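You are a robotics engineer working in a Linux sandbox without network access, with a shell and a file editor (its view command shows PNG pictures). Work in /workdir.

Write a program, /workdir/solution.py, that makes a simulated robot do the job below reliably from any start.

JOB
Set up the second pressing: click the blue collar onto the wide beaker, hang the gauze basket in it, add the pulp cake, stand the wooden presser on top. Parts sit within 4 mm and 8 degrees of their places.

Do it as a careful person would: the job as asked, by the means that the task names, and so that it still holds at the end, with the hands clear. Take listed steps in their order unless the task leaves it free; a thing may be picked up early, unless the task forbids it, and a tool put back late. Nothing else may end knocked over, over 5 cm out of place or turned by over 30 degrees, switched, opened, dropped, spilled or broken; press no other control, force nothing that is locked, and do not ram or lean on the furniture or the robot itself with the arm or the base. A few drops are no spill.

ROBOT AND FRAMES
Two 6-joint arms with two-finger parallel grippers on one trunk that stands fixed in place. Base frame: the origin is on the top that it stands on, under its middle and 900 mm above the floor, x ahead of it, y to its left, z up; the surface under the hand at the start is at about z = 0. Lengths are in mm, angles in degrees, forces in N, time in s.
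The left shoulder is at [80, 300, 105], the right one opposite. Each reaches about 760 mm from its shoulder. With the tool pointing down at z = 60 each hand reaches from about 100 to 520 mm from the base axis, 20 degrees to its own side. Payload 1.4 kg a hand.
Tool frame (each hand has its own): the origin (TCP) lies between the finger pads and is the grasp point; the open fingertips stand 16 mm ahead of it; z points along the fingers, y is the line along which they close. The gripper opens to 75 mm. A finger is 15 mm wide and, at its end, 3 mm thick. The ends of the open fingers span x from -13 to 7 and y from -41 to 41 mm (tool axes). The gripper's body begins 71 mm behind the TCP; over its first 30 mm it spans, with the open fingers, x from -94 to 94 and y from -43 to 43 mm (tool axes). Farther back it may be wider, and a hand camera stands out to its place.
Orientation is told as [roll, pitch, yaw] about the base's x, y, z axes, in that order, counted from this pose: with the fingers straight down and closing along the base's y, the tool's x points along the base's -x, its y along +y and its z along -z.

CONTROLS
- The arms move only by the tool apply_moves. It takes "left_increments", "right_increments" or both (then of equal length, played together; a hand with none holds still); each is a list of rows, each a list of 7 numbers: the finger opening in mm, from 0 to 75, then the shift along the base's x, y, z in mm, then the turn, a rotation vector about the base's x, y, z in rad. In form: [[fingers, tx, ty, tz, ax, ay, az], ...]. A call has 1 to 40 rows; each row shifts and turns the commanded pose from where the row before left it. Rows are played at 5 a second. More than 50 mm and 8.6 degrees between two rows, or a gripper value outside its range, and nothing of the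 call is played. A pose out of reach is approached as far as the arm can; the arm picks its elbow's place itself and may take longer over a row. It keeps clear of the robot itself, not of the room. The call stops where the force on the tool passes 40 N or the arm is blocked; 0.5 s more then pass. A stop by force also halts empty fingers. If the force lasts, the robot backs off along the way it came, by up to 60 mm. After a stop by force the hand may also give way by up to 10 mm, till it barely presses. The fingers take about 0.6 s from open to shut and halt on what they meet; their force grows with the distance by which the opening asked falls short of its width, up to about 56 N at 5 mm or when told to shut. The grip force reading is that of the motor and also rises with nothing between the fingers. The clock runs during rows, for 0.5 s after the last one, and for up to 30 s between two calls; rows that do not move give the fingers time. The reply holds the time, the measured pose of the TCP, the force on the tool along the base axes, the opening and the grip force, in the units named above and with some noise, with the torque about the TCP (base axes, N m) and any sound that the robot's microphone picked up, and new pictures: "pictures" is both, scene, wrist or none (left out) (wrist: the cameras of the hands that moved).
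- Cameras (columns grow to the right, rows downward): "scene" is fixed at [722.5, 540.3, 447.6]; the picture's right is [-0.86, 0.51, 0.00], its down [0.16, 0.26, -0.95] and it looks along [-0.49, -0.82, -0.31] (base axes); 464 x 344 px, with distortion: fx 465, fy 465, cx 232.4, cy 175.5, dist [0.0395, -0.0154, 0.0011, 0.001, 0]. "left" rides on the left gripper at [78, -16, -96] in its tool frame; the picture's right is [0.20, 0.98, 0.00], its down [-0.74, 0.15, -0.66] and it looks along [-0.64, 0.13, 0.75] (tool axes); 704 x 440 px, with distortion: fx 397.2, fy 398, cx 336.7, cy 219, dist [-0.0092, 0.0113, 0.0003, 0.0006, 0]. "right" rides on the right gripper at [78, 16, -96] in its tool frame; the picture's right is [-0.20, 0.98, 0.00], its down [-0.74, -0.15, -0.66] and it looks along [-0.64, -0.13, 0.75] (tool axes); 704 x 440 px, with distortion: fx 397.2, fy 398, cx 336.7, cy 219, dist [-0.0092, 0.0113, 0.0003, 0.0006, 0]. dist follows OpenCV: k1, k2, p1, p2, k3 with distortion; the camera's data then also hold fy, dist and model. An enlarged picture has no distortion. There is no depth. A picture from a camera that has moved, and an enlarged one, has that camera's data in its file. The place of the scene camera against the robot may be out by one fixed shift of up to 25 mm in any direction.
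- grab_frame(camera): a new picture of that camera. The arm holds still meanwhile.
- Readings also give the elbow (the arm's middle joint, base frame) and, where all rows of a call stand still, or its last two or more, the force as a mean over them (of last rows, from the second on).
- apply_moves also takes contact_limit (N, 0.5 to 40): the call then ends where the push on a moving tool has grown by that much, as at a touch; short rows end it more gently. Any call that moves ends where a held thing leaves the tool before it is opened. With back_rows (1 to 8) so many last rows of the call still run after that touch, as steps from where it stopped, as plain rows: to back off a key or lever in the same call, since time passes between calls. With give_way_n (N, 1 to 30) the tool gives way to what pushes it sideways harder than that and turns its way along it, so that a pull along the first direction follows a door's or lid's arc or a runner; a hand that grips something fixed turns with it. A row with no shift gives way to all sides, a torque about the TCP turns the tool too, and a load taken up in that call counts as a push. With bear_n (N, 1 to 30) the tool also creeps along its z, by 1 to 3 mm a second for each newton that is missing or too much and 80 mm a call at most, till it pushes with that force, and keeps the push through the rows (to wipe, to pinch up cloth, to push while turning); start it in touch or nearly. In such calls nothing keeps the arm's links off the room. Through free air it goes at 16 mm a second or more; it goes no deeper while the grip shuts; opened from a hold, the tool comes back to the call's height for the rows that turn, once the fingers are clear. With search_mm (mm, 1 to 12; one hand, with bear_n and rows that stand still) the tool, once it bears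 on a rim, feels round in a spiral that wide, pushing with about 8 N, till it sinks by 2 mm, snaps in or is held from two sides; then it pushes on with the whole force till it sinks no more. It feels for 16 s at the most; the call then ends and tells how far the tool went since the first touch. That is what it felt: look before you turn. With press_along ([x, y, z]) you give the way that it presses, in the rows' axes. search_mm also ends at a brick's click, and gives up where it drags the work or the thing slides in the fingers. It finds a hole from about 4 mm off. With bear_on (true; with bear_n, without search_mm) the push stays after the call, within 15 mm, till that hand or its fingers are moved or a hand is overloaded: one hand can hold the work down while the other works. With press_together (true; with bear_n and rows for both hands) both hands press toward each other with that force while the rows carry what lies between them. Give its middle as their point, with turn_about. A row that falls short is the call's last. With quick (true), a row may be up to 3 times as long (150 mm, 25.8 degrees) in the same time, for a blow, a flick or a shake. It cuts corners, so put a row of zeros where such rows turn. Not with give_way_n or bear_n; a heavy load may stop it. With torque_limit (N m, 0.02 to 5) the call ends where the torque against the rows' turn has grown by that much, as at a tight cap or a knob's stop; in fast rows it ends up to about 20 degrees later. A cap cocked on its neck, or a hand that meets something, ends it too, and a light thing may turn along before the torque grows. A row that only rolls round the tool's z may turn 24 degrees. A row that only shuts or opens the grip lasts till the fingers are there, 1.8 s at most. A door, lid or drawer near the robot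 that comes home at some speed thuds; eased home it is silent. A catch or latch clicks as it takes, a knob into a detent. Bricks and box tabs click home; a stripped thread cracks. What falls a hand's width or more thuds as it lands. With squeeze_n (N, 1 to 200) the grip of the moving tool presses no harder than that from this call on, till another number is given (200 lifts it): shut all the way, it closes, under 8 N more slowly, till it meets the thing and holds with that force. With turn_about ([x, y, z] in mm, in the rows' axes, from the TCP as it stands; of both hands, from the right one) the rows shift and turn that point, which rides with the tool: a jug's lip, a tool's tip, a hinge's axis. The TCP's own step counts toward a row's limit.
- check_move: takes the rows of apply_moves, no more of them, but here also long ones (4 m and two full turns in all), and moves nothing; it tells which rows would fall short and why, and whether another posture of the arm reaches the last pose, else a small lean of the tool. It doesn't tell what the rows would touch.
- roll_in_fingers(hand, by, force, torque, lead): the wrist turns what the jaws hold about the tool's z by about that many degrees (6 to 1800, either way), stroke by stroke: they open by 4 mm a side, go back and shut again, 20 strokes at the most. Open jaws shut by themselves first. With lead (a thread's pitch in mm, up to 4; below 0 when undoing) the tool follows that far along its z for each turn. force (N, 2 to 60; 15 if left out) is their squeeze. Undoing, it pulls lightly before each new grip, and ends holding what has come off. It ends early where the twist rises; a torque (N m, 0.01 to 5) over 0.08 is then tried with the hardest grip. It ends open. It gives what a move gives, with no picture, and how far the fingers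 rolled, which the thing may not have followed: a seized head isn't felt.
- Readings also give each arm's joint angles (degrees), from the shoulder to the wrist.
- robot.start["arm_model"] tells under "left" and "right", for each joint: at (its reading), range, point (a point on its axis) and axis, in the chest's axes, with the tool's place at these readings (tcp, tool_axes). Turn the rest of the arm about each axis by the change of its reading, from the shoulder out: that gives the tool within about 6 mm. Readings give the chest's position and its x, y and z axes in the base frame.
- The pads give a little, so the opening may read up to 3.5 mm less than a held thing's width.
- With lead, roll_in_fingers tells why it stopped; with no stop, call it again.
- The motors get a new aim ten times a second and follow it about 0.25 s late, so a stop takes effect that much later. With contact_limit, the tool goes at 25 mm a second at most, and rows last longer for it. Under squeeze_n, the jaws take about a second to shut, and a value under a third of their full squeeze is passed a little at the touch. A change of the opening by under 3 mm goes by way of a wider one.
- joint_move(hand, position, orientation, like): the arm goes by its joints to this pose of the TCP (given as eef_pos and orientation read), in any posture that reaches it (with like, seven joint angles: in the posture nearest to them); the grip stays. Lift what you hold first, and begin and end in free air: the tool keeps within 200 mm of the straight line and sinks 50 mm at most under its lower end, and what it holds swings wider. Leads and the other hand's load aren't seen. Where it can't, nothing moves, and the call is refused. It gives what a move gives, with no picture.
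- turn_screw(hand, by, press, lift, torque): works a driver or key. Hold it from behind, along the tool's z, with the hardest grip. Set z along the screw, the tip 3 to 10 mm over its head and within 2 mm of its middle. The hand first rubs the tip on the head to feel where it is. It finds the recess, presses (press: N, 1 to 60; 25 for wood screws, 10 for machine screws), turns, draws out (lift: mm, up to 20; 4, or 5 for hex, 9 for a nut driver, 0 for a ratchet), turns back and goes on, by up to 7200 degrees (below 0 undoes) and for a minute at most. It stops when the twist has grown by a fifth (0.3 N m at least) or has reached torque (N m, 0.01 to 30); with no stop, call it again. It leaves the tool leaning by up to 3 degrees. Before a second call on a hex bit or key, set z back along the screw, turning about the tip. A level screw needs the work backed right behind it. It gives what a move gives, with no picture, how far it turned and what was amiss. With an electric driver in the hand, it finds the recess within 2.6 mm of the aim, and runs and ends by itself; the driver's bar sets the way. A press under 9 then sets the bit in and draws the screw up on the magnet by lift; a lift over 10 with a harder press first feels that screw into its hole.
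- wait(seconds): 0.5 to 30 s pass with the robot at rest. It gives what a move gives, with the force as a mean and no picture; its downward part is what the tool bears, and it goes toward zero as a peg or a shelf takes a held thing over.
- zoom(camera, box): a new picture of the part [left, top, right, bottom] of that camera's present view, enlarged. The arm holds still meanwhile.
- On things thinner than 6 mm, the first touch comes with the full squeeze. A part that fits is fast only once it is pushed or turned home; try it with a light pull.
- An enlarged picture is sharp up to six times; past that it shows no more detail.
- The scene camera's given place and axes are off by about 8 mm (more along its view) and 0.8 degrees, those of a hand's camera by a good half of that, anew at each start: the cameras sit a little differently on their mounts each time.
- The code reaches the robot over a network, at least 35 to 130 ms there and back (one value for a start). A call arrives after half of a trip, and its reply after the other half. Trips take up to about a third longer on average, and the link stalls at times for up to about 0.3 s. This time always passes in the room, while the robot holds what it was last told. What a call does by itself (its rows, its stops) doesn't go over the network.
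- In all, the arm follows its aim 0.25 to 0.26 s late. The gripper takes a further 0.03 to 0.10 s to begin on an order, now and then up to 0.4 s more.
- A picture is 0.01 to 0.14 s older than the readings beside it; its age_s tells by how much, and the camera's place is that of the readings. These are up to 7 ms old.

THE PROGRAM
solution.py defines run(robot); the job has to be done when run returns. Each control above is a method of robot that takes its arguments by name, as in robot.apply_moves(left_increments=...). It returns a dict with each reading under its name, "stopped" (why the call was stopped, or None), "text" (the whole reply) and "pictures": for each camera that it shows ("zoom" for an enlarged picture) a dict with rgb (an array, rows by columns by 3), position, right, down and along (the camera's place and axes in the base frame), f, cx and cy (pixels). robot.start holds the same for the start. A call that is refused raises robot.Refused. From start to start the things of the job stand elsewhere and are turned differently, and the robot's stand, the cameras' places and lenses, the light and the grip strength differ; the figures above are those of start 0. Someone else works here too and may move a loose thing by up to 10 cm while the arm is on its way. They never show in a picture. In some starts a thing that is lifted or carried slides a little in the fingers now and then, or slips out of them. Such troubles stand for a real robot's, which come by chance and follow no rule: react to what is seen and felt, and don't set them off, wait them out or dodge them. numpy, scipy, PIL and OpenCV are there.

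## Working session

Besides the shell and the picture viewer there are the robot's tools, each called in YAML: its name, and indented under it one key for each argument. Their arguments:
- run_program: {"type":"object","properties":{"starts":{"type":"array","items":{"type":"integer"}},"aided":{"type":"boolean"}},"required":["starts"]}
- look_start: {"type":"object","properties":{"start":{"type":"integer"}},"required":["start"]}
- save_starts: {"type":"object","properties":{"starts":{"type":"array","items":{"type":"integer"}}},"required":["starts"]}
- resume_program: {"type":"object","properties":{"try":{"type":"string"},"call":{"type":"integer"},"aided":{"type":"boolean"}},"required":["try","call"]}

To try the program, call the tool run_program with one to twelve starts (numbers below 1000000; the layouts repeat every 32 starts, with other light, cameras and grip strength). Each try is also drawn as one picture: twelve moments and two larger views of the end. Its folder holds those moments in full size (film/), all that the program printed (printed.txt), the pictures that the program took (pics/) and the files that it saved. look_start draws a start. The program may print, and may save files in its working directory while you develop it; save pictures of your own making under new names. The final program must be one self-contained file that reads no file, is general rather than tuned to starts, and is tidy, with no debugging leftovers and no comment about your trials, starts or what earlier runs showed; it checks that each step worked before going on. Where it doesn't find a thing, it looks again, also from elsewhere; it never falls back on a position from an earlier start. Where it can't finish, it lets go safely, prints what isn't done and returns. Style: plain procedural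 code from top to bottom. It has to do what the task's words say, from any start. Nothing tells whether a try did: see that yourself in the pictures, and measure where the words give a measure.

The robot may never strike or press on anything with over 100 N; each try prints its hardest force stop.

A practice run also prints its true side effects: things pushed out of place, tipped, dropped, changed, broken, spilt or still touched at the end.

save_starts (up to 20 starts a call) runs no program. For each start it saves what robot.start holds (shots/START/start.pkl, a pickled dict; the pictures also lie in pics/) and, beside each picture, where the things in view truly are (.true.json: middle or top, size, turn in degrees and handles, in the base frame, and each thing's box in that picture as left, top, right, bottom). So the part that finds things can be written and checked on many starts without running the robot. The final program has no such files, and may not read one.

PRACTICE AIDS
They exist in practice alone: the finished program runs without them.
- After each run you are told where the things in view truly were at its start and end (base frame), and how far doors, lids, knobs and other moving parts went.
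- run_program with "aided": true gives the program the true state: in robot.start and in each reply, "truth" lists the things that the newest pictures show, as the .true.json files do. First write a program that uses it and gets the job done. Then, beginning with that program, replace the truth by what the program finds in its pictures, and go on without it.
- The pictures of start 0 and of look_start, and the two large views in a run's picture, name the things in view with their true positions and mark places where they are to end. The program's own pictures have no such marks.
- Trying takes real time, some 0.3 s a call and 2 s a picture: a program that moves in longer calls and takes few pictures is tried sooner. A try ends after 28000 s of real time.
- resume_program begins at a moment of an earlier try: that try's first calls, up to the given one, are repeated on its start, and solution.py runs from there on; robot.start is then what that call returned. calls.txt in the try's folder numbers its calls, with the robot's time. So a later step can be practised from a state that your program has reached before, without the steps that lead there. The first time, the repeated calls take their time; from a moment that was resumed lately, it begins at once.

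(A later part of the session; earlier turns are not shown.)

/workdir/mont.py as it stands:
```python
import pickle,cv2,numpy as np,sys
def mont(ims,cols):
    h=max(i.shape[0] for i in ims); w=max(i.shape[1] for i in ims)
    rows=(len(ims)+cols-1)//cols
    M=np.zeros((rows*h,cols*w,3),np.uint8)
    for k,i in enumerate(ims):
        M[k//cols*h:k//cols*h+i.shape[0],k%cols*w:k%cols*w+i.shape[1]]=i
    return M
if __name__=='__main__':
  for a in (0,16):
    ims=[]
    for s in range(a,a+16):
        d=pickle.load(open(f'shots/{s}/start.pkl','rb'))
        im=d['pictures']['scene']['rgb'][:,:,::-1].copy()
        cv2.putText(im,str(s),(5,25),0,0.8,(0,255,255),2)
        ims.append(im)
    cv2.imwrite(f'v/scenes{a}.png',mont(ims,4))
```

View /workdir/runs/055_start303/film.png

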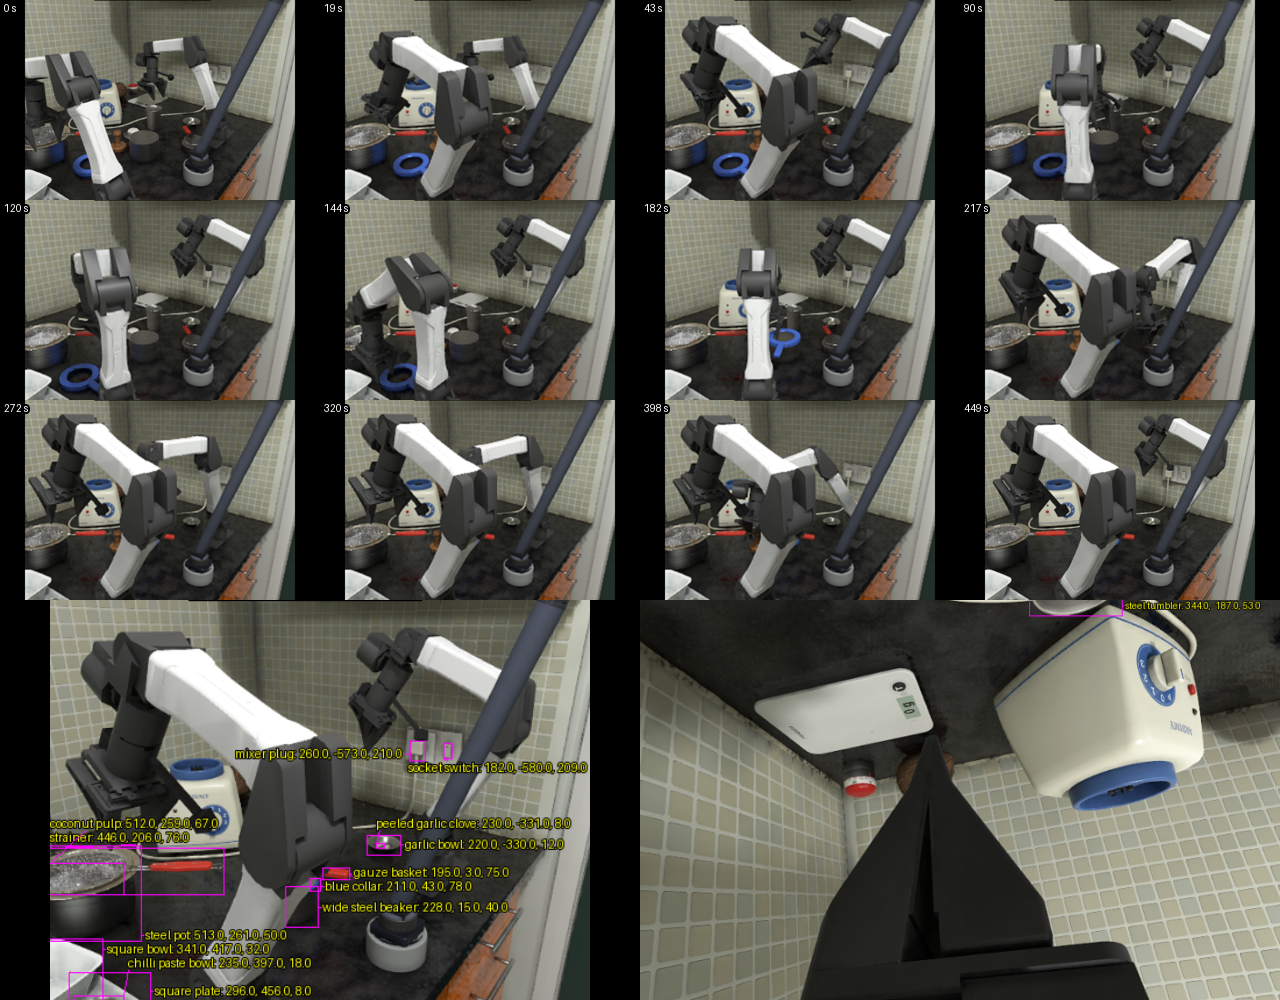

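```bash
cd /workdir; grep -n -E "truth|END" dbg.py | head; for s in 054_start299 055_start304 055_start306 055_start307; do echo $s; tail -6 runs/$s/calls.txt | tr '\n' ';'; echo; done; cat runs/055_start304/pics/233_left.json | head -c 600; python3 - <<'E'
import cv2,glob
from mont import mont
ims=[]
for s in range(299,309):
    d=glob.glob('runs/05[45]_start%d'%s)[0]
    f=sorted(glob.glob(d+'/pics/*.png'))[-1]
    im=cv2.resize(cv2.imread(f),None,fx=0.55,fy=0.55,interpolation=cv2.INTER_AREA)
    cv2.putText(im,str(s),(5,20),0,0.7,(0,255,255),2); ims.append(im)
cv2.imwrite('v/last_ten.png',mont(ims,4))
E
```

```text
6:DBG=SimpleNamespace(truth={},views=[],n=0,cell=None,t0=time.time(),depth=0,calls=0)
11:    t=DBG.truth.get(NAMES[n]);return None if t is None else truepose(t,n)
19:    for t in reply.get('truth') or []: DBG.truth[t['name']]=t
21:    if arm.load and NAMES[arm.load[0]] in [t['name'] for t in reply.get('truth') or []]:
22:        t=DBG.truth[NAMES[arm.load[0]]];T=tool_pose(arm)
24:    if getattr(DBG,'watch',None) and reply.get('truth'): say('      W',DBG.calls-2,'tip',place_points(tool_pose(arm),np.array([4,0,16.5]))-tru('basket'),'rel',rel(DBG.watch),'basket',tru('basket'),'F',reply[arm.hand+'_force'])
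25:    if getattr(DBG,'tipwatch',None) and reply.get('truth'): t=DBG.truth['gauze basket'];say('      T',DBG.calls-2,'tip',place_points(tool_pose(arm),FINGERTIP),t['centre'],'yaw',t['yaw'],'tilt',t['tilt'],'F',reply[arm.hand+'_force'],'tumbler',DBG.truth.get('steel tumbler',{}).get('centre'))
28:        if not l.startswith(('left','right','time_s','chest','truth','stopped')) and reply is not arm.robot.start and 'picture' not in l and len(l)<300 and l.strip(): say('TEXT',l)
32:    v=_take(arm);v['rgb']=DBG.last['pictures'][arm.hand]['rgb'];v['id']=len(DBG.views)+DBG.first;v['fits']=[];v['load']=arm.load;v['truth']=dict(DBG.truth);v['offsets']=arm.offsets
33:    DBG.views.append(dict({k:v[k] for k in('id','q','opening','lens','tool','camera','load','truth','offsets','arm','fits')},png=cv2.imencode('.png',v['rgb'])[1],free=cv2.imencode('.png',(v['free']>.5).astype(np.uint8))[1]))
054_start299
195 319.2 s apply_moves;196 320.0 s apply_moves;197 320.4 s check_move;198 322.3 s apply_moves;199 323.1 s apply_moves;200 326.4 s apply_moves;
055_start304
197 329.0 s apply_moves;198 330.2 s apply_moves;199 330.4 s check_move;200 332.4 s apply_moves;201 333.2 s apply_moves;202 336.8 s apply_moves;
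055_start306
204 350.6 s apply_moves;205 352.0 s apply_moves;206 352.2 s check_move;207 355.5 s apply_moves;208 356.3 s apply_moves;209 361.2 s apply_moves;
055_start307
191 320.8 s apply_moves;192 322.2 s apply_moves;193 322.3 s check_move;194 324.5 s apply_moves;195 325.3 s apply_moves;196 328.1 s apply_moves;
{"position": [150.0, 99.3, 298.1], "right": [0.1487, 0.9539, -0.2608], "down": [0.799, 0.0395, 0.6002], "along": [0.5828, -0.2976, -0.7562], "f": 397.2, "cx": 336.7, "cy": 219.0, "fy": 398.0, "dist": [-0.0092, 0.0113, 0.0003, 0.0006, 0], "model": "radial", "age_s": 0.024}
```

View /workdir/v/last_ten.png

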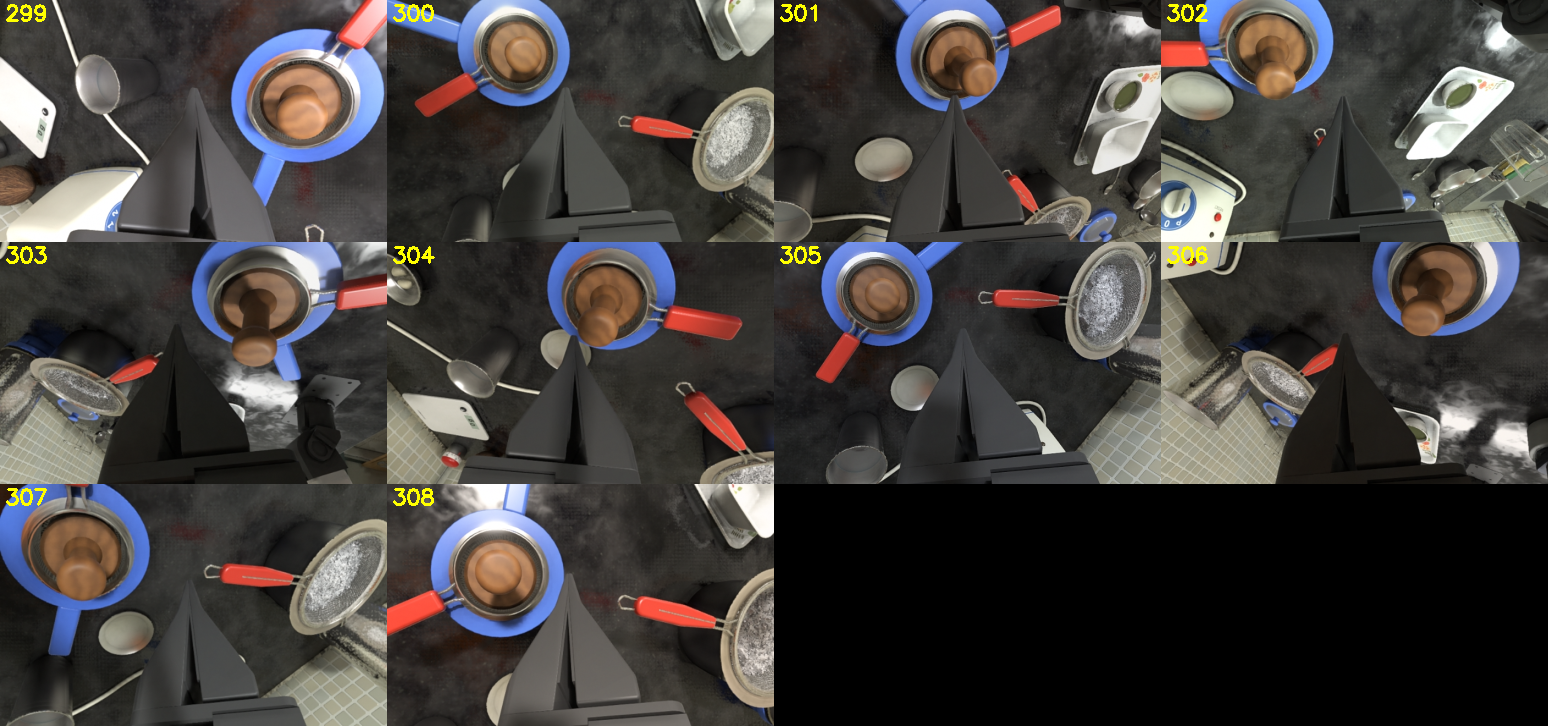

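```bash
cd /workdir; cat > solution.py <<'E'
def run(robot):
    for t in robot.start.get("truth") or []:
        if t["name"] in ("pulp cake", "wooden presser", "gauze basket", "blue collar", "wide steel beaker"):
            print(t["name"], t["centre"], "tilt", t.get("tilt"))
E
for s in 054_start299 055_start304 055_start306 055_start307; do echo $s; grep check_move runs/$s/calls.txt | tail -8 | tr '\n' ';'; echo; done
```

```text
054_start299
148 255.8 s check_move;151 258.9 s check_move;156 269.2 s check_move;157 269.2 s check_move;158 269.4 s check_move;161 273.9 s check_move;194 316.5 s check_move;197 320.4 s check_move;
055_start304
124 224.1 s check_move;154 266.7 s check_move;157 270.1 s check_move;162 281.5 s check_move;163 281.6 s check_move;164 281.8 s check_move;167 287.2 s check_move;199 330.4 s check_move;
055_start306
159 282.5 s check_move;162 287.0 s check_move;165 290.2 s check_move;170 301.9 s check_move;171 302.1 s check_move;172 302.3 s check_move;175 306.8 s check_move;206 352.2 s check_move;
055_start307
117 212.6 s check_move;148 256.9 s check_move;151 260.9 s check_move;156 269.8 s check_move;157 269.8 s check_move;158 270.0 s check_move;161 273.6 s check_move;193 322.3 s check_move;
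```

resume_program:
  try: "055_start304"
  call: 201
  aided: true

```text
start 304: the program ran to its end; ended at 333 s after 0 calls; force stops 0; side effects: none; picture: runs/056_start304/film.png
truly, at the start (base frame, mm): wide steel beaker middle [228.0, 65.0, 40.0], turned -90.0 degrees; gauze basket middle [177.0, -118.0, 30.0], turned 109.0 degrees; pulp cake middle [355.0, -18.0, 15.0], turned -84.0 degrees; wooden presser middle [345.0, 95.0, 39.0], turned -90.0 degrees; blue collar middle [231.0, 270.0, 8.0], turned -155.0 degrees; strainer middle [447.0, 257.0, 76.0], turned -139.0 degrees; coconut pulp middle [511.0, 311.0, 67.0]; steel pot middle [513.0, 311.0, 50.0], turned -90.0 degrees; steel tumbler middle [344.0, -137.0, 53.0], turned -90.0 degrees; kitchen scale tare button middle [545.0, -314.0, 19.0], slid to -0.0 (shut 0.0, open 2.0); mixer cord middle [497.0, -173.0, 18.0]; square bowl middle [341.0, 467.0, 32.0], turned -78.0 degrees; garlic bowl middle [220.0, -280.0, 12.0], turned -90.0 degrees; chilli paste bowl middle [235.0, 447.0, 18.0], turned -90.0 degrees; kitchen scale middle [600.0, -400.0, 9.0], turned 180.0 degrees; square plate middle [296.0, 506.0, 8.0], turned -85.0 degrees
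truly, at the end (base frame, mm): wide steel beaker middle [228.0, 65.0, 40.0], turned -90.0 degrees; gauze basket middle [236.0, 100.0, 75.0], turned 79.0 degrees; wooden presser middle [227.0, 65.0, 114.0], turned -105.0 degrees; blue collar middle [195.0, 66.0, 78.0], turned 179.0 degrees; socket switch middle [182.0, -530.0, 209.0], turned to 8.0 degrees (shut -8.0, open 8.0); steel saucer middle [355.0, -18.0, 4.0], turned -84.0 degrees; peeled garlic clove middle [230.0, -281.0, 8.0]; garlic bowl middle [220.0, -280.0, 12.0], turned -90.0 degrees; peeled garlic clove middle [210.0, -278.0, 8.0]; steel tumbler middle [344.0, -137.0, 53.0], turned -90.0 degrees; mixer speed dial middle [524.0, -6.0, 89.0], turned to -0.0 degrees (shut 0.0, open 105.0); strainer middle [447.0, 257.0, 76.0], turned -139.0 degrees; mixer cord middle [497.0, -173.0, 18.0]; mixer reset button middle [590.0, 54.0, 86.0], slid to -0.0 (shut 0.0, open 3.0); kitchen scale tare button middle [545.0, -314.0, 19.0], slid to -0.0 (shut 0.0, open 2.0); coconut pulp middle [511.0, 311.0, 67.0]
truly, parts that move: kitchen scale tare button slides from 0 (shut) to 2 (open) mm: -0 at the start, -0 to -0 on the way, -0 at the end; socket switch turns from -8 (shut) to 8 (open) degrees: 8 at the start, 8 to 8 on the way, 8 at the end; mixer speed dial turns from 0 (shut) to 105 (open) degrees: -0 at the start, -0 to -0 on the way, -0 at the end; mixer reset button slides from 0 (shut) to 3 (open) mm: -0 at the start, -0 to -0 on the way, -0 at the end
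wide steel beaker [228.0, 65.0, 40.0] tilt 0
gauze basket [236.0, 100.0, 75.0] tilt 0
pulp cake [228.0, 64.0, 62.0] tilt 0
wooden presser [227.0, 65.0, 114.0] tilt 0
blue collar [195.0, 66.0, 78.0] tilt 0
```

resume_program:
  try: "054_start299"
  call: 199
  aided: true

```text
start 299: the program ran to its end; ended at 323 s after 0 calls; force stops 0; side effects: none; picture: runs/057_start299/film.png
truly, at the start (base frame, mm): wide steel beaker middle [228.0, 115.0, 40.0], turned -90.0 degrees; gauze basket middle [163.0, -118.0, 30.0], turned -178.0 degrees; pulp cake middle [388.0, 56.0, 15.0], turned -94.0 degrees; wooden presser middle [165.0, -6.0, 39.0], turned 153.0 degrees; blue collar middle [250.0, 301.0, 8.0], turned 5.0 degrees; strainer middle [445.0, 308.0, 76.0], turned -141.0 degrees; coconut pulp middle [510.0, 360.0, 67.0]; steel pot middle [513.0, 361.0, 50.0], turned -90.0 degrees; kitchen scale tare button middle [545.0, -264.0, 19.0], slid to -0.0 (shut 0.0, open 2.0); garlic bowl middle [220.0, -230.0, 12.0], turned -90.0 degrees; mixer cord middle [497.0, -123.0, 18.0]; steel tumbler middle [344.0, -87.0, 53.0], turned -90.0 degrees; mixer plug middle [260.0, -473.0, 210.0], turned -180.0 degrees; kitchen scale middle [600.0, -350.0, 9.0], turned 180.0 degrees; square bowl middle [341.0, 517.0, 32.0], turned -78.0 degrees; steel saucer middle [388.0, 56.0, 4.0], turned -94.0 degrees
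truly, at the end (base frame, mm): wide steel beaker middle [228.0, 115.0, 40.0], turned -90.0 degrees; gauze basket middle [193.0, 115.0, 75.0], turned -178.0 degrees; wooden presser middle [228.0, 116.0, 114.0], turned -178.0 degrees; blue collar middle [259.0, 125.0, 78.0], turned 18.0 degrees; mixer plug middle [260.0, -473.0, 210.0], turned -180.0 degrees; socket switch middle [182.0, -480.0, 209.0], turned to 8.0 degrees (shut -8.0, open 8.0); steel tumbler middle [344.0, -87.0, 53.0], turned -90.0 degrees; steel saucer middle [388.0, 56.0, 4.0], turned -94.0 degrees; garlic bowl middle [220.0, -230.0, 12.0], turned -90.0 degrees; mixer speed dial middle [524.0, 44.0, 89.0], turned to -0.0 degrees (shut 0.0, open 105.0); mixer cord middle [497.0, -123.0, 18.0]; mixer reset button middle [590.0, 104.0, 86.0], slid to -0.0 (shut 0.0, open 3.0); strainer middle [445.0, 308.0, 76.0], turned -141.0 degrees; kitchen scale tare button middle [545.0, -264.0, 19.0], slid to -0.0 (shut 0.0, open 2.0); mixer coupler middle [628.0, -2.0, 184.0], turned to -0.0 degrees (shut 0.0, open 360.0); mixer grinder middle [628.0, -2.0, 100.0], turned -132.0 degrees
truly, parts that move: kitchen scale tare button slides from 0 (shut) to 2 (open) mm: -0 at the start, -0 to -0 on the way, -0 at the end; mixer speed dial turns from 0 (shut) to 105 (open) degrees: -0 at the start, -0 to -0 on the way, -0 at the end; mixer coupler turns from 0 (shut) to 360 (open) degrees: -0 at the start, -0 to -0 on the way, -0 at the end; mixer reset button slides from 0 (shut) to 3 (open) mm: -0 at the start, -0 to -0 on the way, -0 at the end; socket switch turns from -8 (shut) to 8 (open) degrees: 8 at the start, 8 to 8 on the way, 8 at the end
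wide steel beaker [228.0, 115.0, 40.0] tilt 0
gauze basket [193.0, 115.0, 75.0] tilt 0
pulp cake [229.0, 115.0, 62.0] tilt 0
wooden presser [228.0, 116.0, 114.0] tilt 0
blue collar [259.0, 125.0, 78.0] tilt 0
```

resume_program:
  try: "055_start306"
  call: 208
  aided: true

```text
start 306: the program ran to its end; ended at 356 s after 0 calls; force stops 0; side effects: none; picture: runs/058_start306/film.png
truly, at the start (base frame, mm): wide steel beaker middle [228.0, -285.0, 40.0], turned -90.0 degrees; gauze basket middle [158.0, -456.0, 30.0], turned -113.0 degrees; pulp cake middle [369.0, -373.0, 15.0], turned -86.0 degrees; wooden presser middle [345.0, -255.0, 39.0], turned -90.0 degrees; blue collar middle [165.0, -134.0, 8.0], turned -8.0 degrees; mixer speed dial middle [524.0, -356.0, 89.0], turned to -0.0 degrees (shut 0.0, open 105.0); steel saucer middle [369.0, -373.0, 4.0], turned -86.0 degrees; teaspoon middle [500.0, 265.0, 7.0], turned -6.0 degrees; mixer reset button middle [590.0, -296.0, 86.0], slid to -0.0 (shut 0.0, open 3.0); square bowl middle [341.0, 117.0, 32.0], turned -78.0 degrees; square plate middle [296.0, 156.0, 8.0], turned -85.0 degrees; steel tumbler middle [344.0, -487.0, 53.0], turned -90.0 degrees; strainer middle [447.0, -94.0, 76.0], turned -139.0 degrees; mixer grinder middle [628.0, -402.0, 100.0], turned -132.0 degrees; mixer coupler middle [628.0, -402.0, 184.0], turned to -0.0 degrees (shut 0.0, open 360.0); mixer cord middle [497.0, -523.0, 18.0]
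truly, at the end (base frame, mm): wide steel beaker middle [228.0, -285.0, 40.0], turned -90.0 degrees; gauze basket middle [213.0, -318.0, 75.0], turned -111.0 degrees; wooden presser middle [227.0, -285.0, 114.0], turned -150.0 degrees; blue collar middle [242.0, -314.0, 78.0], turned -64.0 degrees; steel saucer middle [369.0, -373.0, 4.0], turned -86.0 degrees; steel tumbler middle [344.0, -487.0, 53.0], turned -90.0 degrees; square plate middle [296.0, 156.0, 8.0], turned -85.0 degrees; mixer speed dial middle [524.0, -356.0, 89.0], turned to -0.0 degrees (shut 0.0, open 105.0); square bowl middle [341.0, 117.0, 32.0], turned -78.0 degrees; chilli paste bowl middle [235.0, 97.0, 18.0], turned -90.0 degrees; strainer middle [447.0, -94.0, 76.0], turned -139.0 degrees; mixer reset button middle [590.0, -296.0, 86.0], slid to -0.0 (shut 0.0, open 3.0); teaspoon middle [500.0, 265.0, 7.0], turned -6.0 degrees; mixer cord middle [497.0, -523.0, 18.0]; mixer coupler middle [628.0, -402.0, 184.0], turned to -0.0 degrees (shut 0.0, open 360.0); peeled garlic clove middle [210.0, -628.0, 8.0]
truly, parts that move: mixer speed dial turns from 0 (shut) to 105 (open) degrees: -0 at the start, -0 to -0 on the way, -0 at the end; mixer reset button slides from 0 (shut) to 3 (open) mm: -0 at the start, -0 to -0 on the way, -0 at the end; mixer coupler turns from 0 (shut) to 360 (open) degrees: -0 at the start, -0 to -0 on the way, -0 at the end
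wide steel beaker [228.0, -285.0, 40.0] tilt 0
gauze basket [213.0, -318.0, 75.0] tilt 0
pulp cake [227.0, -284.0, 62.0] tilt 0
wooden presser [227.0, -285.0, 114.0] tilt 0
blue collar [242.0, -314.0, 78.0] tilt 0
```

resume_program:
  try: "055_start307"
  call: 195
  aided: true

```text
start 307: the program ran to its end; ended at 325 s after 0 calls; force stops 0; side effects: none; picture: runs/059_start307/film.png
truly, at the start (base frame, mm): wide steel beaker middle [228.0, -285.0, 40.0], turned -90.0 degrees; gauze basket middle [182.0, -476.0, 30.0], turned 74.0 degrees; pulp cake middle [384.0, -360.0, 15.0], turned -94.0 degrees; wooden presser middle [345.0, -255.0, 39.0], turned -90.0 degrees; blue collar middle [174.0, -73.0, 8.0], turned 18.0 degrees; steel saucer middle [384.0, -360.0, 4.0], turned -94.0 degrees; mixer speed dial middle [524.0, -356.0, 89.0], turned to -0.0 degrees (shut 0.0, open 105.0); teaspoon middle [500.0, 265.0, 7.0], turned -6.0 degrees; mixer reset button middle [590.0, -296.0, 86.0], slid to -0.0 (shut 0.0, open 3.0); square bowl middle [341.0, 117.0, 32.0], turned -78.0 degrees; square plate middle [296.0, 156.0, 8.0], turned -85.0 degrees; steel tumbler middle [344.0, -487.0, 53.0], turned -90.0 degrees; strainer middle [447.0, -94.0, 76.0], turned -139.0 degrees; mixer grinder middle [628.0, -402.0, 100.0], turned -132.0 degrees; mixer coupler middle [628.0, -402.0, 184.0], turned to -0.0 degrees (shut 0.0, open 360.0); mixer cord middle [497.0, -523.0, 18.0]
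truly, at the end (base frame, mm): wide steel beaker middle [228.0, -285.0, 40.0], turned -90.0 degrees; gauze basket middle [202.0, -261.0, 75.0], turned 137.0 degrees; wooden presser middle [227.0, -284.0, 114.0], turned 165.0 degrees; blue collar middle [244.0, -313.0, 78.0], turned -60.0 degrees; steel saucer middle [384.0, -360.0, 4.0], turned -94.0 degrees; strainer middle [447.0, -94.0, 76.0], turned -139.0 degrees; square plate middle [296.0, 156.0, 8.0], turned -85.0 degrees; steel tumbler middle [344.0, -487.0, 53.0], turned -90.0 degrees; square bowl middle [341.0, 117.0, 32.0], turned -78.0 degrees; mixer speed dial middle [524.0, -356.0, 89.0], turned to -0.0 degrees (shut 0.0, open 105.0); chilli paste bowl middle [235.0, 97.0, 18.0], turned -90.0 degrees; coconut pulp middle [511.0, -40.0, 67.0]; mixer reset button middle [590.0, -296.0, 86.0], slid to -0.0 (shut 0.0, open 3.0); steel pot middle [513.0, -39.0, 50.0], turned -90.0 degrees; teaspoon middle [500.0, 265.0, 7.0], turned -6.0 degrees; mixer coupler middle [628.0, -402.0, 184.0], turned to -0.0 degrees (shut 0.0, open 360.0)
truly, parts that move: mixer speed dial turns from 0 (shut) to 105 (open) degrees: -0 at the start, -0 to -0 on the way, -0 at the end; mixer reset button slides from 0 (shut) to 3 (open) mm: -0 at the start, -0 to -0 on the way, -0 at the end; mixer coupler turns from 0 (shut) to 360 (open) degrees: -0 at the start, -0 to -0 on the way, -0 at the end
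wide steel beaker [228.0, -285.0, 40.0] tilt 0
gauze basket [202.0, -261.0, 75.0] tilt 0
pulp cake [228.0, -285.0, 62.0] tilt 0
wooden presser [227.0, -284.0, 114.0] tilt 0
blue collar [244.0, -313.0, 78.0] tilt 0
```

```bash
cd /workdir; cp final_v3.py solution.py; for d in runs/05[2345]_start*; do cmp solution.py $d/solution.py || echo DIFF $d; done; python3 -c "import solution; print(solution.run)"; grep -H Trying runs/05[2345]_start*/printed.txt | cut -c6-130; grep -L "set up" runs/05[2345]_start*/printed.txt; ls -d runs/05[2345]_start* | wc -l
```

```text
<function run at 0x7f0366ed1620>
052_start278/printed.txt:Trying the collar again: the collar isn't under the hand.
052_start284/printed.txt:Trying the basket again: the basket's handle points another way.
053_start287/printed.txt:Trying the collar again: the collar isn't under the hand.
053_start287/printed.txt:Trying the collar again: stopped in row 5 (right hand): the held thing left the tool; the commanded 
053_start288/printed.txt:Trying the collar again: the collar isn't under the hand.
053_start289/printed.txt:Trying the cake again: the cake isn't where it was.
053_start292/printed.txt:Trying the collar again: the collar isn't under the hand.
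055_start303/printed.txt:Trying the collar again: the collar isn't under the hand.
055_start306/printed.txt:Trying the basket again: the basket's handle points another way.
32
```

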